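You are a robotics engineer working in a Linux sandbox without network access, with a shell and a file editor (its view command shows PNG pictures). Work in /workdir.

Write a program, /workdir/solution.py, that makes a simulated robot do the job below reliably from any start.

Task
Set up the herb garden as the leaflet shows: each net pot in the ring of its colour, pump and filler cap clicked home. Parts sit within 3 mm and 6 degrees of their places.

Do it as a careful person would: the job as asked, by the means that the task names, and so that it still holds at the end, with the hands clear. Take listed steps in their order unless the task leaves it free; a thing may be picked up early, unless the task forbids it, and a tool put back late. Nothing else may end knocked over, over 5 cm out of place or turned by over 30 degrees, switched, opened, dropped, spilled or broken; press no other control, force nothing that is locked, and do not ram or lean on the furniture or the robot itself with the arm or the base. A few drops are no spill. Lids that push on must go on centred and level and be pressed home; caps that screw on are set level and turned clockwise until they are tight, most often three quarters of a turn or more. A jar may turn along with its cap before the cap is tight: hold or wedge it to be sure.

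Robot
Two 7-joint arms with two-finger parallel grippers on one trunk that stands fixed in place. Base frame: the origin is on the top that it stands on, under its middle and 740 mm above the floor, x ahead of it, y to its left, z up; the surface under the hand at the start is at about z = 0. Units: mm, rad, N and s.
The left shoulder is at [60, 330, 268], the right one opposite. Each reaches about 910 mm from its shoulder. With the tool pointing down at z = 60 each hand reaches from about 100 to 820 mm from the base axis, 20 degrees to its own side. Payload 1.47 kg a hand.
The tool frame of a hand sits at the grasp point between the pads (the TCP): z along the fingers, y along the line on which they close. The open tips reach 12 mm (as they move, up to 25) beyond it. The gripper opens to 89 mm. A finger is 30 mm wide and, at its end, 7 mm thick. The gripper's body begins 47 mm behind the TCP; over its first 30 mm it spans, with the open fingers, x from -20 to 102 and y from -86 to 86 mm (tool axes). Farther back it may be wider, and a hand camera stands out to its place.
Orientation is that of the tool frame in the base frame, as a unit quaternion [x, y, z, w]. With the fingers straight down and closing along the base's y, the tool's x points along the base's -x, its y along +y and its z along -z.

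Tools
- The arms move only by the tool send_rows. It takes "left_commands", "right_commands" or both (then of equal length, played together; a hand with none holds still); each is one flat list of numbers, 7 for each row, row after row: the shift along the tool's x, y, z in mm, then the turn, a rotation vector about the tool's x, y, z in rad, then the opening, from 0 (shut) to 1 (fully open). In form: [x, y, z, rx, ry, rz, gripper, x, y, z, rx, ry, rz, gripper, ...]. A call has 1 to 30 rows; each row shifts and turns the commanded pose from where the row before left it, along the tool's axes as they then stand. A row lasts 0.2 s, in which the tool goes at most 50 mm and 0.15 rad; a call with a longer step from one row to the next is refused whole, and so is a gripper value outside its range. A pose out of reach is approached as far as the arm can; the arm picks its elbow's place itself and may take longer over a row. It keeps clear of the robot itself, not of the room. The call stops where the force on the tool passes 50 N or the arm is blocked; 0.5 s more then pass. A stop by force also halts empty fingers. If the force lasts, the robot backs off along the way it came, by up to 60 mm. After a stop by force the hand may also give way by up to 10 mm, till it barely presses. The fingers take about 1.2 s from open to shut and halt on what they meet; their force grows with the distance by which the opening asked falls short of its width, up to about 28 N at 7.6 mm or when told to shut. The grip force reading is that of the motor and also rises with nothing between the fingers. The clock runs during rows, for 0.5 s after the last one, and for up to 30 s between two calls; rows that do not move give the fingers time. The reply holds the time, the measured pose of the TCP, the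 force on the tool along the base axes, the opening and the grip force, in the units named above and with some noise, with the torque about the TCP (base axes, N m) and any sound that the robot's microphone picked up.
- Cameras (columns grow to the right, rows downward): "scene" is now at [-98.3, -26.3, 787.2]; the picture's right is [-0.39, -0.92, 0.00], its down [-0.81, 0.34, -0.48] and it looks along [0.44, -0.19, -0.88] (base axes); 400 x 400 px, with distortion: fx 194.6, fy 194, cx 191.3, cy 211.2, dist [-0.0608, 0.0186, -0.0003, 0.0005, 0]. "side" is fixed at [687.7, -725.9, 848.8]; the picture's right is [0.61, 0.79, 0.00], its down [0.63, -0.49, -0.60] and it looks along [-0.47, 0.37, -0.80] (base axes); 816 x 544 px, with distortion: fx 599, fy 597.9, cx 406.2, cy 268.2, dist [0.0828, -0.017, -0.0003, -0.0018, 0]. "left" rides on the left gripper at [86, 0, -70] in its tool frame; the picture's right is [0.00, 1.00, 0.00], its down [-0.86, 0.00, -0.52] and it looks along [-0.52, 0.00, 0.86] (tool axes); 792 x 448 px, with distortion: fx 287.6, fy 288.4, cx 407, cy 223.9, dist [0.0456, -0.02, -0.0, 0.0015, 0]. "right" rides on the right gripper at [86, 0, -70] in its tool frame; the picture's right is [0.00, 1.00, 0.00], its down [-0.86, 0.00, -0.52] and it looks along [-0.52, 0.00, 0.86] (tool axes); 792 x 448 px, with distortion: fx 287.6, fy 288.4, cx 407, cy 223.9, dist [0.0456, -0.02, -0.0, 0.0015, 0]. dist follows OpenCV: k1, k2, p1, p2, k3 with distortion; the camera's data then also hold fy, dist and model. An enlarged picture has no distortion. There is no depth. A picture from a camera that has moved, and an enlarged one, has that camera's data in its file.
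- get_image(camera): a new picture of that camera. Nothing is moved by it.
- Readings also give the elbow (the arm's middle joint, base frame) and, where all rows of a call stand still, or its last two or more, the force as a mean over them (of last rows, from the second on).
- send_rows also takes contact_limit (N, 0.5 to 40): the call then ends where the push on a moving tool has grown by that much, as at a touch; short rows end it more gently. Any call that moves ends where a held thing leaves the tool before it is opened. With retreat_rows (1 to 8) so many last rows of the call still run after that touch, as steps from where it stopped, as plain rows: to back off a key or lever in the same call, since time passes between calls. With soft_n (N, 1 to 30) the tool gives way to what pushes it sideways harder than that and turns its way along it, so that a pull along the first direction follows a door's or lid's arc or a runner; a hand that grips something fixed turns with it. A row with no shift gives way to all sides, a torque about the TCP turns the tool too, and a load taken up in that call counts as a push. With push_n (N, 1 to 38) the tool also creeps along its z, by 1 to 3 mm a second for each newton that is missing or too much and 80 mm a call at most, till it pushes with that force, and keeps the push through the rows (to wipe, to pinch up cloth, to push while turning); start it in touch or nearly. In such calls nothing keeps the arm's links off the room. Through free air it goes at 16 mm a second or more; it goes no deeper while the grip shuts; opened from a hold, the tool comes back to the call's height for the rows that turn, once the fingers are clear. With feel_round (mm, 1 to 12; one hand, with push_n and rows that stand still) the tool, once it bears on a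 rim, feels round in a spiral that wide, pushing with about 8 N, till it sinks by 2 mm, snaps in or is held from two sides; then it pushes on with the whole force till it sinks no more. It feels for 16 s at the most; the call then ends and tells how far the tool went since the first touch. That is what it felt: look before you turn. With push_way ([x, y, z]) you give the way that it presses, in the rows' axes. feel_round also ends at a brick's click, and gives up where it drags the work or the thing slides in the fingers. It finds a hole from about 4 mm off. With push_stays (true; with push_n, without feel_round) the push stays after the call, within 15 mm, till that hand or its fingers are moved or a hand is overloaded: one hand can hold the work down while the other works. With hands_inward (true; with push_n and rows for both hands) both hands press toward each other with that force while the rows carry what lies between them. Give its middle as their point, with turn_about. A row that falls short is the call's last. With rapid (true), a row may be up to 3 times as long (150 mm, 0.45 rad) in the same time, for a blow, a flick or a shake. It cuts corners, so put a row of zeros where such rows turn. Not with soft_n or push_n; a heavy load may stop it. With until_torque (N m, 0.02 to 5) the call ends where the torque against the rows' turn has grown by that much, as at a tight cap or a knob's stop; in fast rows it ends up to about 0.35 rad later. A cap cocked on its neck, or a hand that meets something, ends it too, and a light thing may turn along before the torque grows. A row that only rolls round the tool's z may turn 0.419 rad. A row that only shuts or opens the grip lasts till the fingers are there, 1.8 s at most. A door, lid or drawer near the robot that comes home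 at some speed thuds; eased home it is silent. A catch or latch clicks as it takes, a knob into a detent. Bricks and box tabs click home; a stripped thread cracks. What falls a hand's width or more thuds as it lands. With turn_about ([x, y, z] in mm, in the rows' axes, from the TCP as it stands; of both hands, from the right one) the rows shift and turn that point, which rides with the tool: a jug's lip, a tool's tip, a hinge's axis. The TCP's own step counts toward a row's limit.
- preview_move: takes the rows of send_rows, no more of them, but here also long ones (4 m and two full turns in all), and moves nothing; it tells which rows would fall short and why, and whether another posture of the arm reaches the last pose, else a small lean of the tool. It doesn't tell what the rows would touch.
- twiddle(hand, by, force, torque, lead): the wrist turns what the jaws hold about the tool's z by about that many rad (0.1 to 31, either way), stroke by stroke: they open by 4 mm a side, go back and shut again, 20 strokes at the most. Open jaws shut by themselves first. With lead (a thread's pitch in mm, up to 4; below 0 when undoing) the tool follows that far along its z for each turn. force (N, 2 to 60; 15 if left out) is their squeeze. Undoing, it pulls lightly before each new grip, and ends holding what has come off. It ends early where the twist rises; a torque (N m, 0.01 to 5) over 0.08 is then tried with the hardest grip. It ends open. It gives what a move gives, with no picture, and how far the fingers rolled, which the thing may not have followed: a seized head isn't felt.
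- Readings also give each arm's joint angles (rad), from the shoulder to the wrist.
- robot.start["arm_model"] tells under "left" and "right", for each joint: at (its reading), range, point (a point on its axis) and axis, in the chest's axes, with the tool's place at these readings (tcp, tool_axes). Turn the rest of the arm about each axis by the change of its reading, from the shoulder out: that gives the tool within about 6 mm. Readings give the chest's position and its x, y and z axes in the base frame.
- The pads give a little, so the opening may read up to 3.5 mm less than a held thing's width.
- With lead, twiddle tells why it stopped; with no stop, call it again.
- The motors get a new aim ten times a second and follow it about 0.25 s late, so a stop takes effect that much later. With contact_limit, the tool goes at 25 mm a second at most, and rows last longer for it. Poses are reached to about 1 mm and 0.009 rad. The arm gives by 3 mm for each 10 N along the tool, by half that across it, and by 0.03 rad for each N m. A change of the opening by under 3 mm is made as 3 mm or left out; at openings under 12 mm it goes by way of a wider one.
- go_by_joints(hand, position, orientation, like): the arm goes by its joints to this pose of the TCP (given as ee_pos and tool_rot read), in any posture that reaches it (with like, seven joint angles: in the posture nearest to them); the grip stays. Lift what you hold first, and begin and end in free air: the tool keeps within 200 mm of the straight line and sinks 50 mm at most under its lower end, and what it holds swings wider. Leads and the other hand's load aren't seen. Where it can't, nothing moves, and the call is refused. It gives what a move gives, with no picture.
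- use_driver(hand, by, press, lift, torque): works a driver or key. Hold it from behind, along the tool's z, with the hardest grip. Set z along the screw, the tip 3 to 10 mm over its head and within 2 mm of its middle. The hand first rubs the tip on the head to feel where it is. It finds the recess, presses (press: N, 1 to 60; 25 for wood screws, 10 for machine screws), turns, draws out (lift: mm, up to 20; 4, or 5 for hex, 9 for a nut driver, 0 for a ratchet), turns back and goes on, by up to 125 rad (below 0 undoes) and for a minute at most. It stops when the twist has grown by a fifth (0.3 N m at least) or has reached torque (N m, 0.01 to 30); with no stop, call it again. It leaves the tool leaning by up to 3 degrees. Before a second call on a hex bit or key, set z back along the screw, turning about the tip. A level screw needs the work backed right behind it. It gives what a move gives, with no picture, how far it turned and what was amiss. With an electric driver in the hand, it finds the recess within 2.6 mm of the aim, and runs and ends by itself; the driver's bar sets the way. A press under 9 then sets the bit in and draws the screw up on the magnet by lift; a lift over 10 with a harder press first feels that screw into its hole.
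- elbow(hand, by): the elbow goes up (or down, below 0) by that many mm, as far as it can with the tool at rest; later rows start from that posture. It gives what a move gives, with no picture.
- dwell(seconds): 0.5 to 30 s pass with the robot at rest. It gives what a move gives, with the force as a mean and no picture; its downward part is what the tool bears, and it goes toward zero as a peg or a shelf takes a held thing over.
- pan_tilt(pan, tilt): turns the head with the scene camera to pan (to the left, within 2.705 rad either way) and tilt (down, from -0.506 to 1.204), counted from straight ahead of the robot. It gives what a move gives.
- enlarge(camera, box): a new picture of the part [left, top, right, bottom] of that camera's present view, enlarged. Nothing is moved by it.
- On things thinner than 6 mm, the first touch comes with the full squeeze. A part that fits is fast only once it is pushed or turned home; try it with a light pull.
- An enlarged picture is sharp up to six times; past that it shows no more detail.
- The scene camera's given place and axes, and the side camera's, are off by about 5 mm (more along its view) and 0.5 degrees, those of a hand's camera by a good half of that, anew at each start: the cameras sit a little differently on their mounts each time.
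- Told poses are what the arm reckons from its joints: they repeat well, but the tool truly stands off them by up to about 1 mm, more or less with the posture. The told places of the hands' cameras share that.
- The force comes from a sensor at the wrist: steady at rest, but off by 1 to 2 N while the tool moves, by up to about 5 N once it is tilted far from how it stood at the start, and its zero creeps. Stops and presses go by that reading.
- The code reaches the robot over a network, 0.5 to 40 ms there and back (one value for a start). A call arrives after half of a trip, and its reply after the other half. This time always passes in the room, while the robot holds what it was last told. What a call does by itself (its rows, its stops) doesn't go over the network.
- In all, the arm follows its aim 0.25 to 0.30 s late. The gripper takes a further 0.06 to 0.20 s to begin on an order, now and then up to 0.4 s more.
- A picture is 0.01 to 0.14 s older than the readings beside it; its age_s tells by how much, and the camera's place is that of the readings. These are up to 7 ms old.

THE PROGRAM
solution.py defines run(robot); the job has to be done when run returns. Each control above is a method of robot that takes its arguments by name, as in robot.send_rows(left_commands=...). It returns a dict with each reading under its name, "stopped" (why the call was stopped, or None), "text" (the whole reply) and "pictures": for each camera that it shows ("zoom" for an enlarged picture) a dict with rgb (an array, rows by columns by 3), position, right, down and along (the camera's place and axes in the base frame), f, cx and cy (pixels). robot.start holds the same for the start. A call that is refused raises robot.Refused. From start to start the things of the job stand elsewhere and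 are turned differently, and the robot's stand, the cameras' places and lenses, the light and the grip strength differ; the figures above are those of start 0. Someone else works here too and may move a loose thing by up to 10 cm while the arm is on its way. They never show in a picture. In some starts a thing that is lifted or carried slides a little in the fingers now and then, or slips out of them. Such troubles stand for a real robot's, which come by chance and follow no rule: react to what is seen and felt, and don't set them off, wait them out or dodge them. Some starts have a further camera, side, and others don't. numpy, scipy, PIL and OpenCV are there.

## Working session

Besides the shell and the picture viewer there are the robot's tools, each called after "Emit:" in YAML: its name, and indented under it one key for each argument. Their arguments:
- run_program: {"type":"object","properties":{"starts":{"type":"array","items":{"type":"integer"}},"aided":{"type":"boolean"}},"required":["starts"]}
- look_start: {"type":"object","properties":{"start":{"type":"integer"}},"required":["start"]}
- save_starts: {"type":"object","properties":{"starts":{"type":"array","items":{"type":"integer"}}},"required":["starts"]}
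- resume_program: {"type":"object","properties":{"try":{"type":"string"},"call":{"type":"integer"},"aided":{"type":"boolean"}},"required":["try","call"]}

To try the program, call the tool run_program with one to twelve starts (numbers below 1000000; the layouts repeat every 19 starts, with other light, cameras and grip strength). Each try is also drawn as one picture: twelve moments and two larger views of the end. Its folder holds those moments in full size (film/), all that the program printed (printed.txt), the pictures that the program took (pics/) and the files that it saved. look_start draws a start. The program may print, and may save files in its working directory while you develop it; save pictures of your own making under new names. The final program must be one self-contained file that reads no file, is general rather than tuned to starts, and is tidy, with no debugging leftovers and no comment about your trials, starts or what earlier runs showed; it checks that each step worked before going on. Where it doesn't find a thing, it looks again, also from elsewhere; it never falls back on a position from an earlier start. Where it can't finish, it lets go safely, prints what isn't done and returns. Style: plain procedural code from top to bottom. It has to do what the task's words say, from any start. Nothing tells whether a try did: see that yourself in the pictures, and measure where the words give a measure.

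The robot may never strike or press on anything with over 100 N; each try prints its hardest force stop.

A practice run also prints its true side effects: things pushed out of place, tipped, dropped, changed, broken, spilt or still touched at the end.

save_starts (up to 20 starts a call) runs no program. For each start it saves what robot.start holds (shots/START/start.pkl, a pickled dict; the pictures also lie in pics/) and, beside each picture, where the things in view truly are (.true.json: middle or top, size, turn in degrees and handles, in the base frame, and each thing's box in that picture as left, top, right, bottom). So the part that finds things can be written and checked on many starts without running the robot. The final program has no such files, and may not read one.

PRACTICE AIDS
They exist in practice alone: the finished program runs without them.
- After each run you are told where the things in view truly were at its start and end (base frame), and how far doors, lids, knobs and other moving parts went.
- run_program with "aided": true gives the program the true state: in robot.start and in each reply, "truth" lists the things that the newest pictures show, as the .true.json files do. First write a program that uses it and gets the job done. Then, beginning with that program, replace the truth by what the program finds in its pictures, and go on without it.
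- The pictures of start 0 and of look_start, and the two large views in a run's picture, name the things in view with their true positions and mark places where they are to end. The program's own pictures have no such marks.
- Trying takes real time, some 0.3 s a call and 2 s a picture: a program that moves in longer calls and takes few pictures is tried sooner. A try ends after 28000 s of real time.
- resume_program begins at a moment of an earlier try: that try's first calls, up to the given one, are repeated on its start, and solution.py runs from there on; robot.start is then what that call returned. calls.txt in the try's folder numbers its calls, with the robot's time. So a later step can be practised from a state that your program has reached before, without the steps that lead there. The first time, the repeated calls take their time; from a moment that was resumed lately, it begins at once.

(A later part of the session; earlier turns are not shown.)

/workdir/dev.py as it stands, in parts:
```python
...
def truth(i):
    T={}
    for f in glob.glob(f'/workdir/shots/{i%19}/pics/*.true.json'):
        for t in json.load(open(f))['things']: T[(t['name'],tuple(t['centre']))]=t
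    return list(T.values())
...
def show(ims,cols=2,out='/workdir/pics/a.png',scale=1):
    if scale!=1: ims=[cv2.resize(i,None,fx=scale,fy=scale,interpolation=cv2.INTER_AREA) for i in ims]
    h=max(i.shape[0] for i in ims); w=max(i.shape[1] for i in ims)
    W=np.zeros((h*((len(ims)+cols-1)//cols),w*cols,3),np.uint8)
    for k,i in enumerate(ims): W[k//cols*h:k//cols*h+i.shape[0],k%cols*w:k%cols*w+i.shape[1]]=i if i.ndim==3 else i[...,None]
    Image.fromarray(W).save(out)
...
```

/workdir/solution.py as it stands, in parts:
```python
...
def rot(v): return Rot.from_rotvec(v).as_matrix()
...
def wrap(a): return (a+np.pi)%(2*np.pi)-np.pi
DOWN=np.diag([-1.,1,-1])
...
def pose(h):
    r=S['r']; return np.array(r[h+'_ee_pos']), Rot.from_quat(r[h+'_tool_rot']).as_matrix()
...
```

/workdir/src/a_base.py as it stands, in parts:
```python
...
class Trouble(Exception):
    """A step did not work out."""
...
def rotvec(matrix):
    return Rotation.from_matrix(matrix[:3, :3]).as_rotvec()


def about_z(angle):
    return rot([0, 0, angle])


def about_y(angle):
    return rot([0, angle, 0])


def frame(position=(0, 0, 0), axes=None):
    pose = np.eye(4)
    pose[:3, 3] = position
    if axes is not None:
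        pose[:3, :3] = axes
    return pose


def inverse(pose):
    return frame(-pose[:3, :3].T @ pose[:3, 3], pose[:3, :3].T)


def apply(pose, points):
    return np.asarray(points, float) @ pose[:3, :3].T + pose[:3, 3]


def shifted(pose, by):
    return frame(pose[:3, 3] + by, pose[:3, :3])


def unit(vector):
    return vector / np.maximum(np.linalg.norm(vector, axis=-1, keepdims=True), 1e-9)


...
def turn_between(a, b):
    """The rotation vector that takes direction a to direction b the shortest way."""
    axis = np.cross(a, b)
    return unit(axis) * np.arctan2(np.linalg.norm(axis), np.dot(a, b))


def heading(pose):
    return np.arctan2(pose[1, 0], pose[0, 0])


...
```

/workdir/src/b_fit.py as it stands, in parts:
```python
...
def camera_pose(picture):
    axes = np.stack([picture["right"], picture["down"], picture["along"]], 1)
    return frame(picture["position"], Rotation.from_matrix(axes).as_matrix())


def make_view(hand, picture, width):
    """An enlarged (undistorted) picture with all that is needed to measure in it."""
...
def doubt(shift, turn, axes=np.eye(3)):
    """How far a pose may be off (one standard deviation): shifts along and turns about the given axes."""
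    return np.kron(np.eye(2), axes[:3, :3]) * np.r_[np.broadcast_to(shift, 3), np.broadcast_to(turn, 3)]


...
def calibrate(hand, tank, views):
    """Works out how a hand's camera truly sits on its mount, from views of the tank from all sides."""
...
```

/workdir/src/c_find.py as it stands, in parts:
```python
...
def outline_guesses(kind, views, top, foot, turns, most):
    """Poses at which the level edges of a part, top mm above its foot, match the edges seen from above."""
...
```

View /workdir/pics/a.png

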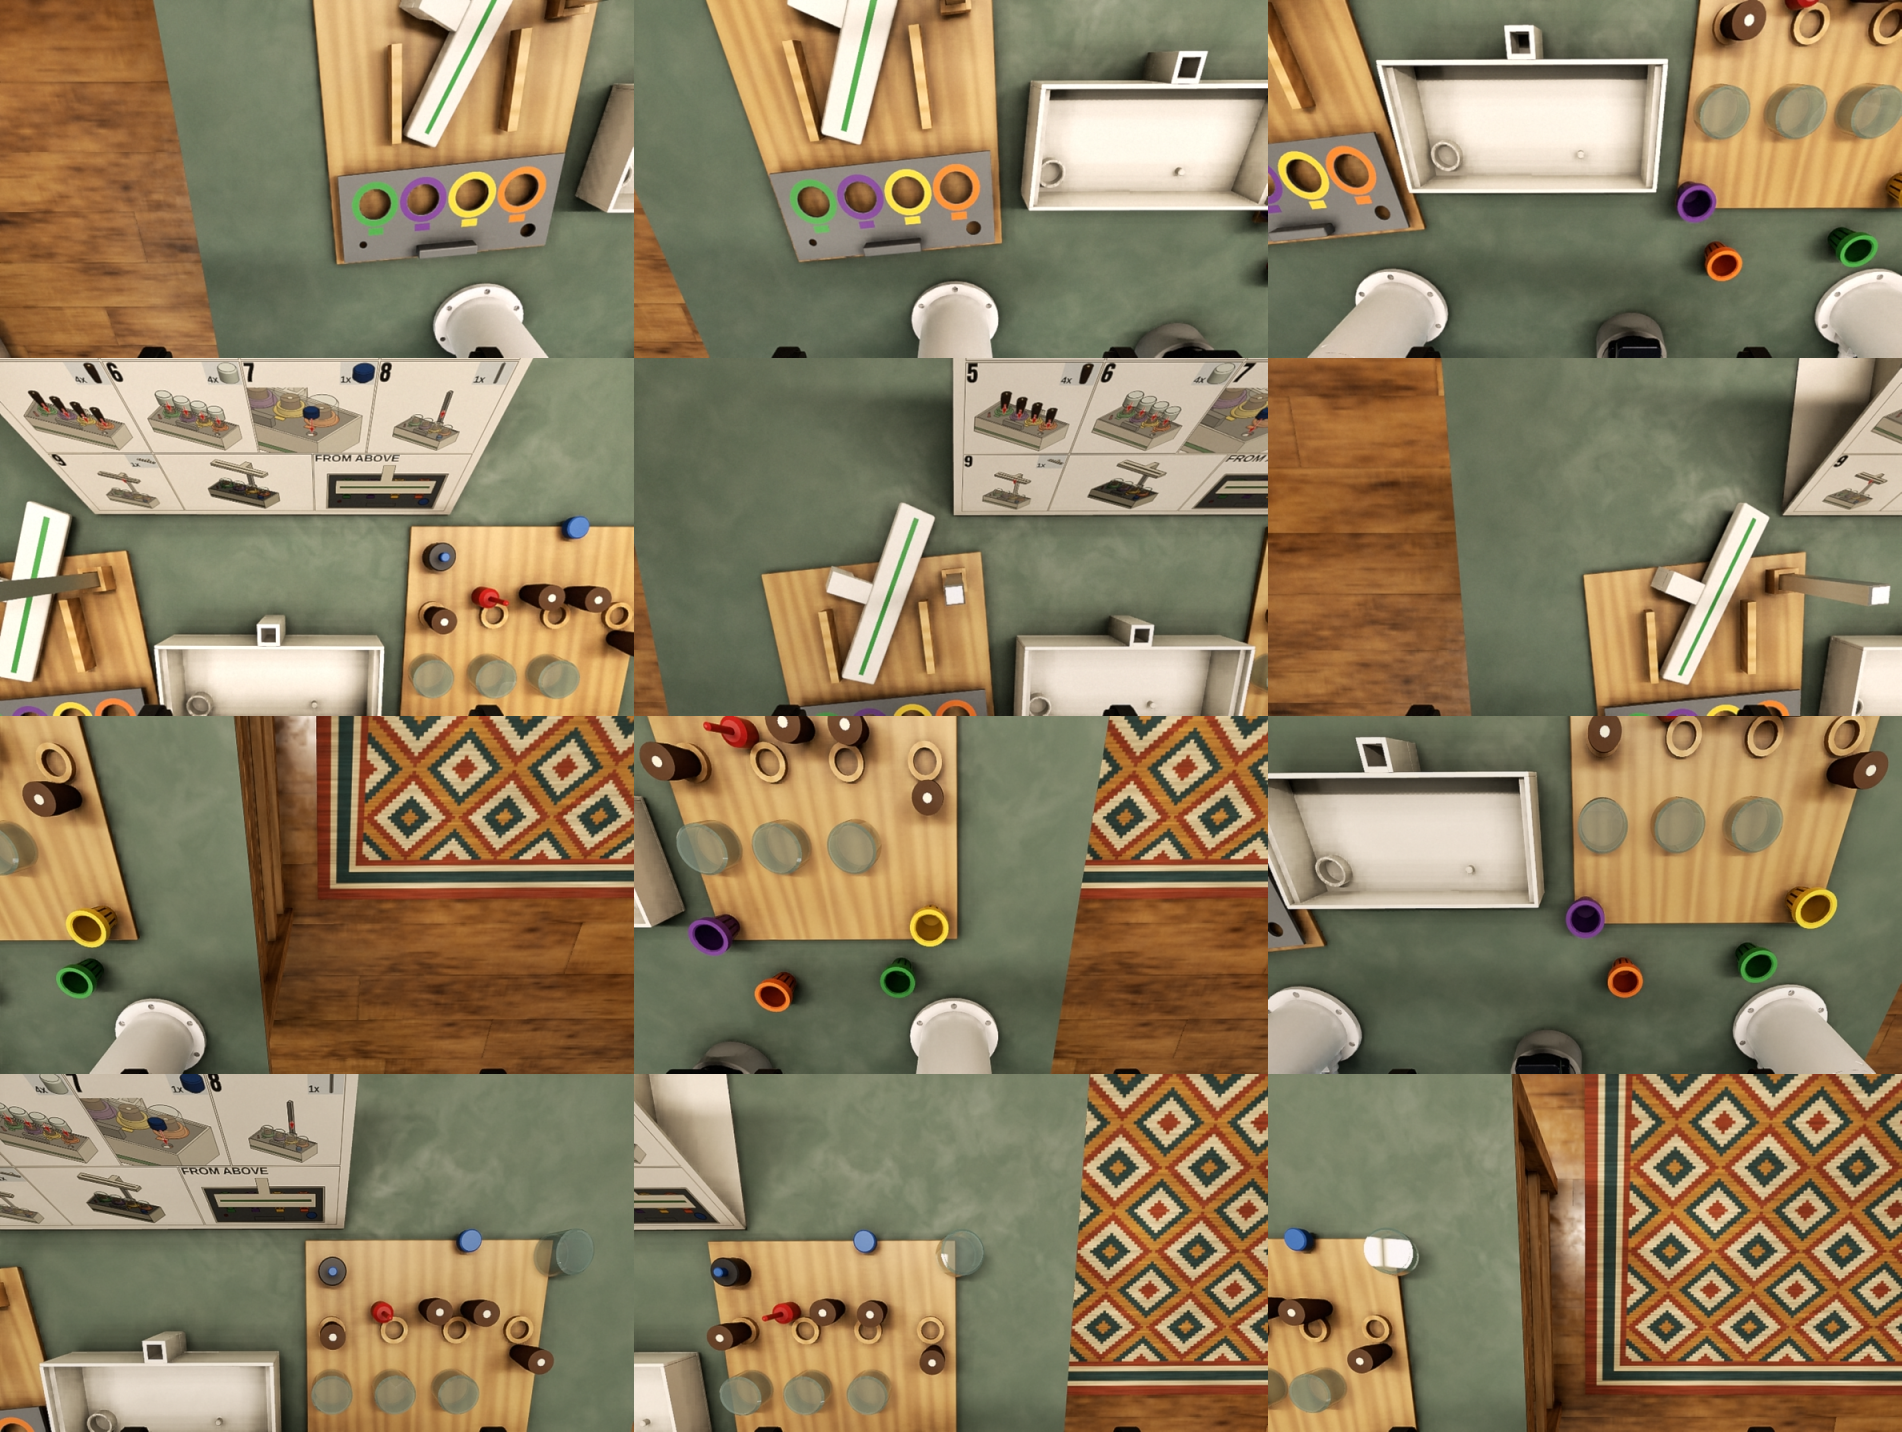

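```bash
cd /workdir; cat > t8.py <<'E'
from dev import *
for i in range(19):
    T=truth(i)
    d=[t for t in T if 'deck' in t['name']]; p=[t for t in T if 'post' in t['name']]; l=[t for t in T if 'lamp' in t['name']]
    if not(d and p and l): print(i,[t['name'] for t in T]); continue
    d,p,l=d[0],p[0],l[0]
    D=frame(d['centre'],about_z(np.radians(d['yaw']+90)))
    print(i,d['centre'],d['yaw']+90,'post',apply(inverse(D),p['centre']).round(),p['yaw']-d['yaw'],'lamp',apply(inverse(D),l['centre']).round(),l['yaw']-d['yaw'],l['tilt'],l['size'],l['foot_top_z'])
E
python t8.py; cat runs/006_start2/calls.txt | head -8; ls runs/006_start2/pics | head; cat runs/006_start2/pics/*zoom*.json | head -c 600
```

```text
0 [234.0, 115.0, 32.0] -1.0 post [ 195. -101.   61.] 0.0 lamp [ 195. -101.   61.] 0.0 0 [16.0, 16.0, 170.0] [8.0, 178.0]
1 [236.0, 464.0, 32.0] -9.0 post [195. -98.  61.] 0.0 lamp [195. -98.  61.] 0.0 0 [16.0, 16.0, 170.0] [8.0, 178.0]
2 [234.0, 410.0, 32.0] 6.0 post [ 195. -101.   61.] 0.0 lamp [ 195. -101.   61.] 0.0 0 [16.0, 16.0, 170.0] [8.0, 178.0]
3 [201.0, 459.0, 32.0] 8.0 post [ 194. -101.   61.] 0.0 lamp [ 194. -101.   61.] 0.0 0 [16.0, 16.0, 170.0] [8.0, 178.0]
4 [247.0, 254.0, 32.0] -11.0 post [ 195. -101.   61.] 0.0 lamp [ 195. -101.   61.] 0.0 0 [16.0, 16.0, 170.0] [8.0, 178.0]
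5 [217.0, 454.0, 32.0] 2.0 post [ 195. -100.   61.] 0.0 lamp [ 195. -100.   61.] 0.0 0 [16.0, 16.0, 170.0] [8.0, 178.0]
6 [253.0, 247.0, 32.0] -11.0 post [195. -99.  61.] 0.0 lamp [195. -99.  61.] 0.0 0 [16.0, 16.0, 170.0] [8.0, 178.0]
7 [275.0, 125.0, 32.0] 0.0 post [ 195. -100.   61.] 0.0 lamp [ 195. -100.   61.] 0.0 0 [16.0, 16.0, 170.0] [8.0, 178.0]
8 [240.0, 155.0, 32.0] -9.0 post [ 195. -100.   61.] 0.0 lamp [ 195. -100.   61.] 0.0 0 [16.0, 16.0, 170.0] [8.0, 178.0]
9 [248.0, 162.0, 32.0] -12.0 post [ 194. -101.   61.] 0.0 lamp [ 194. -101.   61.] 0.0 0 [16.0, 16.0, 170.0] [8.0, 178.0]
10 [198.0, 514.0, 32.0] -7.0 post [ 195. -102.   61.] 0.0 lamp [ 195. -102.   61.] 0.0 0 [16.0, 16.0, 170.0] [8.0, 178.0]
11 [240.0, 454.0, 32.0] -10.0 post [ 195. -100.   61.] 0.0 lamp [ 195. -100.   61.] 0.0 0 [16.0, 16.0, 170.0] [8.0, 178.0]
12 [262.0, 143.0, 32.0] -5.0 post [ 195. -101.   61.] 0.0 lamp [ 195. -101.   61.] 0.0 0 [16.0, 16.0, 170.0] [8.0, 178.0]
13 [234.0, 123.0, 32.0] -5.0 post [195. -99.  61.] 0.0 lamp [195. -99.  61.] 0.0 0 [16.0, 16.0, 170.0] [8.0, 178.0]
14 [240.0, 438.0, 32.0] -9.0 post [ 196. -100.   61.] 0.0 lamp [ 196. -100.   61.] 0.0 0 [16.0, 16.0, 170.0] [8.0, 178.0]
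15 [259.0, 220.0, 32.0] -2.0 post [ 195. -101.   61.] 0.0 lamp [ 195. -101.   61.] 0.0 0 [16.0, 16.0, 170.0] [8.0, 178.0]
16 [212.0, 426.0, 32.0] 4.0 post [ 196. -100.   61.] 0.0 lamp [ 196. -100.   61.] 0.0 0 [16.0, 16.0, 170.0] [8.0, 178.0]
17 [221.0, 475.0, 32.0] 0.0 post [196. -99.  61.] 0.0 lamp [196. -99.  61.] 0.0 0 [16.0, 16.0, 170.0] [8.0, 178.0]
18 [238.0, 420.0, 32.0] -15.0 post [ 195. -101.   61.] 0.0 lamp [ 195. -101.   61.] 0.0 0 [16.0, 16.0, 170.0] [8.0, 178.0]
1 1.2 s send_rows
2 2.2 s send_rows
3 7.3 s send_rows
4 12.5 s send_rows
5 12.6 s enlarge
6 14.7 s send_rows
7 14.8 s enlarge
8 17.3 s send_rows
000_left.json
000_left.png
000_right.json
000_right.png
000_scene.json
000_scene.png
000_side.json
000_side.png
007_zoom.json
007_zoom.png
{"position": [385.2, 559.7, 449.9], "right": [-0.0014, -1.0, 0.0033], "down": [-0.859, 0.0029, 0.512], "along": [-0.512, -0.0021, -0.859], "f": 473.0, "cx": 400.4, "cy": 360.0, "age_s": 0.021}{"position": [386.0, 329.6, 449.6], "right": [-0.0017, -1.0, 0.0019], "down": [-0.8546, 0.0024, 0.5193], "along": [-0.5193, -0.0006, -0.8546], "f": 473.0, "cx": 400.4, "cy": 360.0, "age_s": 0.015}{"position": [366.0, 59.2, 450.1], "right": [-0.0021, -1.0, -0.0004], "down": [-0.8552, 0.0016, 0.5183], "along": [-0.5183, 0.0015, -0.8552], "f": 473.0, "cx": 400.4, "cy": 360.0, "age_s": 0.032}{"position": [471
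```

View /workdir/start0/pics/000_side.png

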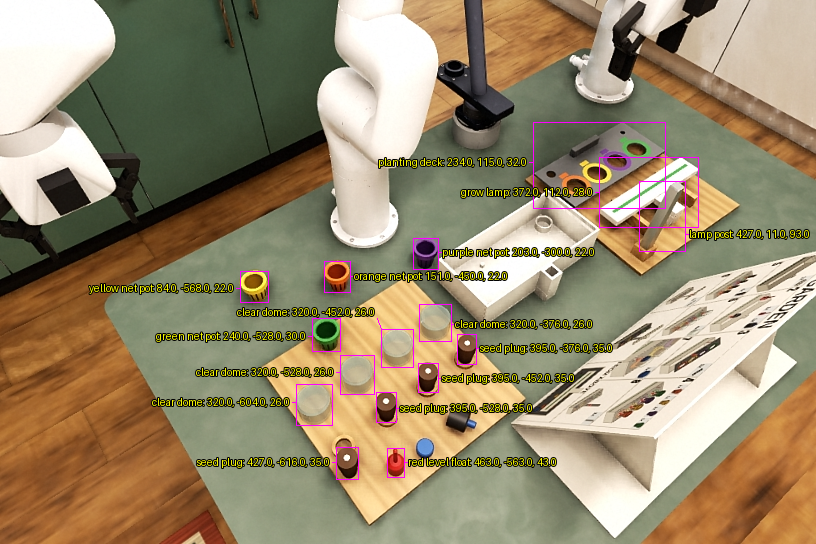

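```bash
cd /workdir; cat > src/d_move.py <<'E'


# ---------------------------------------------------------------- moving

def tool_pose(hand):
    return frame(state.reading[hand + "_ee_pos"], Rotation.from_quat(state.reading[hand + "_tool_rot"]).as_matrix())


def jaw_width(hand):
    return state.reading[hand + "_gripper_width"]


def pointing_down(position, yaw, pitch=0.0):
    """A tool pose; at yaw 0 the camera is on the robot's side of the fingers."""
    return frame(position, about_z(yaw) @ about_y(pitch) @ DOWN)


def polar(hand, pose):
    """Radius, azimuth and height round the hand's shoulder, the wrist's roll and the tool's lean (two numbers)."""
    x, y = pose[:2, 3] - SHOULDER[hand]
    azimuth, tilt = np.arctan2(y, x), turn_between(-UP, pose[:3, 2])
    roll = wrap(heading(rot(-tilt) @ pose[:3, :3] @ DOWN) - azimuth - np.pi)
    return np.array([np.hypot(x, y), azimuth, pose[2, 3], roll, *(about_z(-azimuth) @ tilt)[:2]])


def from_polar(hand, place):
    radius, azimuth, z, roll, *tilt = place
    x, y = SHOULDER[hand] + radius * np.array([np.cos(azimuth), np.sin(azimuth)])
    return frame((x, y, z), about_z(azimuth) @ rot([*tilt, 0]) @ about_z(roll + np.pi) @ DOWN)


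def arc(hand, start, goal, step=40.0, turn=0.135):
    """Poses on a way round the shoulder, on which the wrist never rolls through its stop."""
    first = polar(hand, start)
    span = polar(hand, goal) - first
    length = np.linalg.norm([span[0], span[1] * (first[0] + max(span[0], 0)), span[2]])
    leaning = np.linalg.norm([first[4:], first[4:] + span[4:]], axis=1).max()
    angle = np.hypot(span[1] + span[3], np.linalg.norm(span[4:])) + leaning * min(abs(span[1]), abs(span[3]))
    count = int(max(length / step, angle / turn)) + 1
    return [from_polar(hand, first + span * k / count) for k in range(1, count + 1)]


def line(start, goal, step=40.0):
    shift, turn = goal[:3, 3] - start[:3, 3], rotvec(goal @ inverse(start))
    count = int(max(np.linalg.norm(shift) / step, np.linalg.norm(turn) / 0.135)) + 1
    return [frame(start[:3, 3] + shift * k / count, rot(turn * k / count) @ start[:3, :3])
            for k in range(1, count + 1)]


def commands(hand, poses):
    steps = [inverse(a) @ b for a, b in zip([state.aim[hand], *poses], poses)]
    return {hand + "_commands": [float(x) for step in steps for x in (*step[:3, 3], *rotvec(step), state.opening[hand])]}


def play(hand, poses, **options):
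    """Takes the tool through the poses; returns why it was stopped, if it was."""
    for first in range(0, len(poses), 30):
        batch = poses[first:first + 30]
        state.reading = state.robot.send_rows(**commands(hand, batch), **options)
        miss = inverse(batch[-1]) @ tool_pose(hand)
        share = 1.0 if state.reading["stopped"] or np.linalg.norm(miss[:3, 3]) > 2 else 0.3
        state.aim[hand] = batch[-1] @ frame(share * miss[:3, 3], rot(share * rotvec(miss)))
        if state.reading["stopped"]:
            return state.reading["stopped"]
    return None


def follow(hand, poses):
    """Takes the tool through the poses and makes sure that it has arrived."""
    stopped = play(hand, [*poses, poses[-1]])
    miss = inverse(poses[-1]) @ tool_pose(hand)
    if stopped or np.linalg.norm(miss[:3, 3]) > 4 or np.linalg.norm(rotvec(miss)) > 0.05:
        raise Trouble(f"the {hand} hand did not arrive ({stopped or 'out of reach'})")


def in_reach(hand, *goals):
    """Whether the arm can go from where it is to each of the goals in turn."""
    poses = [state.aim[hand]]
    for goal in goals:
        poses += arc(hand, poses[-1], goal, 150, 0.6)
    chosen = np.unique(np.linspace(1, len(poses) - 1, 30).round().astype(int))
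    try:
        return "fall short" not in state.robot.preview_move(**commands(hand, [poses[k] for k in chosen]))["text"]
    except state.robot.Refused:
        return False


def at_height(pose, z):
    return shifted(pose, (z - pose[2, 3]) * UP)
E
cat > collect.py <<'E'


# ---------------------------------------------------------------- collect (dev)
import pickle
LOG=[]
def take_view(hand, box, tag):
    picture = state.robot.enlarge(camera=hand, box=[int(x) for x in box])["pictures"]["zoom"]
    LOG.append(dict(picture,hand=hand,tag=tag,r={k:v for k,v in state.reading.items() if k not in('pictures','text')}))
    return make_view(hand, picture, jaw_width(hand))

def go(hand, goal):
    try: follow(hand, arc(hand, state.aim[hand], goal))
    except Trouble as e: print(e, goal[:3,3], polar(hand,goal).round(2), state.reading['text'][:200])

def run(robot):
    import time
    state.robot, state.reading = robot, robot.start
    state.aim = {hand: tool_pose(hand) for hand in HANDS}
    state.opening = {hand: 1.0 for hand in HANDS}
    state.mount = {hand: np.eye(4) for hand in HANDS}
    state.camera_on_tool = {hand: inverse(tool_pose(hand)) @ camera_pose(robot.start["pictures"][hand]) for hand in HANDS}
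    def park(hand): go(hand, pointing_down((250, SIDE[hand]*580, 380), np.pi))
    for hand in ("right","left"):
        go(hand, at_height(state.aim[hand], 380))
    park("right")
    views=[]
    for hand in HANDS:
        for x,y,pitch in ((280,560,0),(280,330,0),(260,60,0),(410,60,0.3),(410,330,0.3),(410,560,0.3)):
            go(hand, pointing_down((x,SIDE[hand]*y,380),np.pi,pitch))
            views.append(take_view(hand,[160,0,650,277],'survey'))
    t=time.process_time()
    tank=outline_guesses("tank",views,RIM_Z,0,np.radians(np.arange(-90,90,3)),1)[0]
    tank=fit("tank",tank,views,doubt((3,3,0.01),(0.0001,0.0001,0.03)))
    print('tank',tank[:3,3].round(1),np.degrees(heading(tank)).round(1),time.process_time()-t)
    for hand in ("right","left"):
        centre=apply(tank,(0,0,RIM_Z)); az=np.arctan2(*(centre[:2]-SHOULDER[hand])[::-1])
        cal=[]
        for roll,dist in ((-2.3,330),(-0.8,280),(0.8,330),(2.3,280)):
            R=pointing_down((0,0,0),az+np.pi+roll)
            eye=R@state.camera_on_tool[hand]
            goal=shifted(R,centre-apply(eye,dist*unit(np.array([0,-0.2,1]))))
            go(hand,goal)
            cal.append(take_view(hand,[160,0,650,277],'tank'))
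        t=time.process_time()
        p=calibrate(hand,tank,cal)
        print(hand,state.mount[hand][:3,3].round(1),(rotvec(state.mount[hand])*1000).round(1),p[:3,3].round(1),np.degrees(heading(p)).round(2),round(time.process_time()-t,1))
        go(hand,at_height(state.aim[hand],320))
        for x,y,yaw,pitch in ((230,90,0,0),(330,330,np.pi/2,0),(200,600,0,0)):
            yaw={0:np.pi,np.pi/2:np.pi}[yaw]
            go(hand, pointing_down((x,SIDE[hand]*y,300),yaw,-0.15))
            take_view(hand,[160,0,650,277],'near')
        park(hand)
    pickle.dump(LOG,open('data.pkl','wb'))
E
cat src/*.py collect.py > solution.py; python -c "import solution"
```

```text
(no output)
```

Emit:
run_program:
  starts: [19,20,22]

```text
start 19: the program ran to its end; ended at 93 s after 60 calls; force stops 0; side effects: none; picture: runs/007_start19/film.png
truly, at the start (base frame, mm): red level float middle [463.0, -563.0, 43.0], turned -177.0 degrees; planting deck middle [234.0, 116.0, 32.0], turned -91.0 degrees; green net pot middle [240.0, -528.0, 30.0], turned -90.0 degrees; seed plug middle [395.0, -376.0, 35.0], turned -90.0 degrees; clear dome middle [320.0, -376.0, 26.0], turned -90.0 degrees; purple net pot middle [203.0, -300.0, 22.0], turned -4.0 degrees; seed plug middle [395.0, -452.0, 35.0], turned -90.0 degrees; clear dome middle [320.0, -452.0, 26.0], turned -90.0 degrees; yellow net pot middle [84.0, -568.0, 22.0], turned -175.0 degrees; seed plug middle [395.0, -528.0, 35.0], turned -90.0 degrees; clear dome middle [320.0, -528.0, 26.0], turned -90.0 degrees; orange net pot middle [151.0, -450.0, 22.0], turned 162.0 degrees; seed plug middle [427.0, -616.0, 35.0], turned 32.0 degrees; clear dome middle [320.0, -604.0, 26.0], turned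 -90.0 degrees; lamp post middle [427.0, 11.0, 93.0], turned -91.0 degrees; grow lamp middle [372.0, 113.0, 28.0], turned -91.0 degrees
truly, at the end (base frame, mm): red level float middle [463.0, -563.0, 43.0], turned -177.0 degrees; planting deck middle [234.0, 116.0, 32.0], turned -91.0 degrees; green net pot middle [240.0, -528.0, 30.0], turned -90.0 degrees; seed plug middle [395.0, -376.0, 35.0], turned -90.0 degrees; clear dome middle [320.0, -376.0, 26.0], turned -90.0 degrees; purple net pot middle [203.0, -300.0, 22.0], turned -4.0 degrees; seed plug middle [395.0, -452.0, 35.0], turned -90.0 degrees; clear dome middle [320.0, -452.0, 26.0], turned -90.0 degrees; yellow net pot middle [84.0, -568.0, 22.0], turned -175.0 degrees; seed plug middle [395.0, -528.0, 35.0], turned -90.0 degrees; clear dome middle [320.0, -528.0, 26.0], turned -90.0 degrees; orange net pot middle [151.0, -450.0, 22.0], turned 162.0 degrees; seed plug middle [427.0, -616.0, 35.0], turned 32.0 degrees; clear dome middle [320.0, -604.0, 26.0], turned -90.0 degrees; lamp post middle [427.0, 11.0, 93.0], turned -91.0 degrees; grow lamp middle [372.0, 113.0, 28.0], turned -91.0 degrees
tank [ 307.3 -176.3    0. ] -0.1 2.193466729
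right [ 0.3 -0.3 -0.7] [-2.8  5.6  0.1] [ 306.7 -179.1    0. ] 0.03 0.5
left [1.1 0.9 3.5] [-1.3 -4.3  1.6] [ 306.9 -179.1    0. ] 0.18 0.4

start 20: the program ran to its end; ended at 96 s after 59 calls; force stops 0; side effects: none; picture: runs/007_start20/film.png
truly, at the start (base frame, mm): red level float middle [442.0, -137.0, 43.0], turned 35.0 degrees; planting deck middle [236.0, 464.0, 32.0], turned -99.0 degrees; green net pot middle [258.0, -246.0, 30.0], turned 89.0 degrees; seed plug middle [395.0, -76.0, 35.0], turned -90.0 degrees; clear dome middle [320.0, -76.0, 26.0], turned -90.0 degrees; purple net pot middle [244.0, -94.0, 30.0], turned 11.0 degrees; seed plug middle [395.0, -152.0, 35.0], turned -90.0 degrees; clear dome middle [320.0, -152.0, 26.0], turned -90.0 degrees; yellow net pot middle [240.0, -304.0, 30.0], turned -90.0 degrees; seed plug middle [460.0, -278.0, 35.0], turned 149.0 degrees; clear dome middle [320.0, -228.0, 26.0], turned -90.0 degrees; orange net pot middle [181.0, 3.0, 22.0], turned 146.0 degrees; seed plug middle [473.0, -381.0, 13.0], turned 179.0 degrees; clear dome middle [350.0, -305.0, 26.0], turned -5.0 degrees; lamp post middle [414.0, 336.0, 93.0], turned -99.0 degrees; grow lamp middle [440.0, 483.0, 19.0], turned 17.0 degrees
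truly, at the end (base frame, mm): red level float middle [442.0, -137.0, 43.0], turned 35.0 degrees; planting deck middle [236.0, 464.0, 32.0], turned -99.0 degrees; green net pot middle [258.0, -246.0, 30.0], turned 89.0 degrees; seed plug middle [395.0, -76.0, 35.0], turned -90.0 degrees; clear dome middle [320.0, -76.0, 26.0], turned -90.0 degrees; purple net pot middle [244.0, -94.0, 30.0], turned 11.0 degrees; seed plug middle [395.0, -152.0, 35.0], turned -90.0 degrees; clear dome middle [320.0, -152.0, 26.0], turned -90.0 degrees; yellow net pot middle [240.0, -304.0, 30.0], turned -90.0 degrees; seed plug middle [460.0, -278.0, 35.0], turned 149.0 degrees; clear dome middle [320.0, -228.0, 26.0], turned -90.0 degrees; orange net pot middle [181.0, 3.0, 22.0], turned 146.0 degrees; seed plug middle [473.0, -381.0, 13.0], turned 179.0 degrees; clear dome middle [350.0, -305.0, 26.0], turned -5.0 degrees; lamp post middle [414.0, 336.0, 93.0], turned -99.0 degrees; grow lamp middle [440.0, 483.0, 19.0], turned 17.0 degrees
tank [308.6 119.1   0. ] -0.1 2.1526559
right [ 0.7  0.6 -0.7] [ 0.9  1.8 -0.2] [308.6 120.9   0. ] 0.15 0.4
left [0.1 0.7 1.5] [ 0.9 -3.3  0.2] [308.  120.1   0. ] -0.15 0.4

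start 22: the program ran to its end; ended at 96 s after 59 calls; force stops 0; side effects: none; picture: runs/007_start22/film.png
truly, at the start (base frame, mm): red level float middle [385.0, -71.0, 43.0], turned -100.0 degrees; planting deck middle [201.0, 459.0, 32.0], turned -82.0 degrees; green net pot middle [190.0, -178.0, 30.0], turned -90.0 degrees; seed plug middle [353.0, 3.0, 35.0], turned 53.0 degrees; clear dome middle [246.0, -20.0, 26.0], turned -157.0 degrees; purple net pot middle [159.0, 112.0, 22.0], turned 3.0 degrees; seed plug middle [322.0, -128.0, 35.0], turned -90.0 degrees; clear dome middle [270.0, -102.0, 26.0], turned -90.0 degrees; yellow net pot middle [23.0, -235.0, 22.0], turned -37.0 degrees; seed plug middle [345.0, -178.0, 35.0], turned -90.0 degrees; clear dome middle [270.0, -178.0, 26.0], turned -90.0 degrees; orange net pot middle [75.0, -76.0, 22.0], turned 100.0 degrees; seed plug middle [257.0, -276.0, 35.0], turned 45.0 degrees; clear dome middle [423.0, -261.0, 26.0], turned 174.0 degrees; lamp post middle [407.0, 386.0, 93.0], turned -82.0 degrees; grow lamp middle [380.0, 553.0, 19.0], turned 38.0 degrees
truly, at the end (base frame, mm): red level float middle [385.0, -71.0, 43.0], turned -100.0 degrees; planting deck middle [201.0, 459.0, 32.0], turned -82.0 degrees; green net pot middle [190.0, -178.0, 30.0], turned -90.0 degrees; seed plug middle [353.0, 3.0, 35.0], turned 53.0 degrees; clear dome middle [246.0, -20.0, 26.0], turned -157.0 degrees; purple net pot middle [159.0, 112.0, 22.0], turned 3.0 degrees; seed plug middle [322.0, -128.0, 35.0], turned -90.0 degrees; clear dome middle [270.0, -102.0, 26.0], turned -90.0 degrees; yellow net pot middle [23.0, -235.0, 22.0], turned -37.0 degrees; seed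 plug middle [345.0, -178.0, 35.0], turned -90.0 degrees; clear dome middle [270.0, -178.0, 26.0], turned -90.0 degrees; orange net pot middle [75.0, -76.0, 22.0], turned 100.0 degrees; seed plug middle [257.0, -276.0, 35.0], turned 45.0 degrees; clear dome middle [423.0, -261.0, 26.0], turned 174.0 degrees; lamp post middle [407.0, 386.0, 93.0], turned -82.0 degrees; grow lamp middle [380.0, 553.0, 19.0], turned 38.0 degrees
tank [257.5 169.9   0. ] -0.1 2.2298843789999996
right [-1.   2.8  2.5] [-6.8  0.3 -6.6] [257.7 169.6   0. ] 0.21 0.5
left [ 0.7  0.3 -1.3] [-0.5 -1.3 -1.2] [257.7 169.9   0. ] -0.48 0.4
```

```bash
cd /workdir; cat > t7.py <<'E'
from dev import *
import sys
D=pickle.load(open(sys.argv[1]+'/data.pkl','rb'))
show([p['rgb'] for p in D if p['tag'] in sys.argv[2]],4,scale=0.6)
E
python t7.py runs/007_start22 survey,near; for i in $(seq 0 18); do python - <<E
from dev import *
T=truth($i)
print($i,[(t['name'][:9],t['centre'],t['tilt']) for t in T if t['tilt']>2])
E
done
```

```text
0 []
1 [('seed plug', [473.0, -381.0, 13.0], 83), ('grow lamp', [440.0, 483.0, 19.0], 21)]
2 [('clear dom', [484.0, -339.0, 23.0], 14), ('grow lamp', [426.0, 436.0, 19.0], 21)]
3 [('grow lamp', [380.0, 553.0, 19.0], 21)]
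4 [('seed plug', [418.0, -211.0, 13.0], 83)]
5 [('purple ne', [155.0, 61.0, 17.0], 79)]
6 [('clear dom', [490.0, -545.0, 23.0], 12), ('grow lamp', [458.0, 202.0, 19.0], 21)]
7 [('purple ne', [167.0, -367.0, 17.0], 79)]
8 [('grow lamp', [502.0, 200.0, 14.0], 14)]
9 []
10 [('grow lamp', [407.0, 552.0, 28.0], 4)]
11 [('purple ne', [169.0, -89.0, 17.0], 79), ('grow lamp', [415.0, 486.0, 29.0], 13)]
12 [('seed plug', [465.0, -673.0, 13.0], 83), ('grow lamp', [447.0, 220.0, 27.0], 16)]
13 []
14 [('yellow ne', [168.0, -253.0, 17.0], 79)]
15 [('seed plug', [483.0, -568.0, 13.0], 83), ('grow lamp', [468.0, 271.0, 26.0], 15)]
16 [('purple ne', [116.0, -53.0, 17.0], 79)]
17 [('orange ne', [123.0, -84.0, 17.0], 79)]
18 [('grow lamp', [395.0, 462.0, 28.0], 6)]
```

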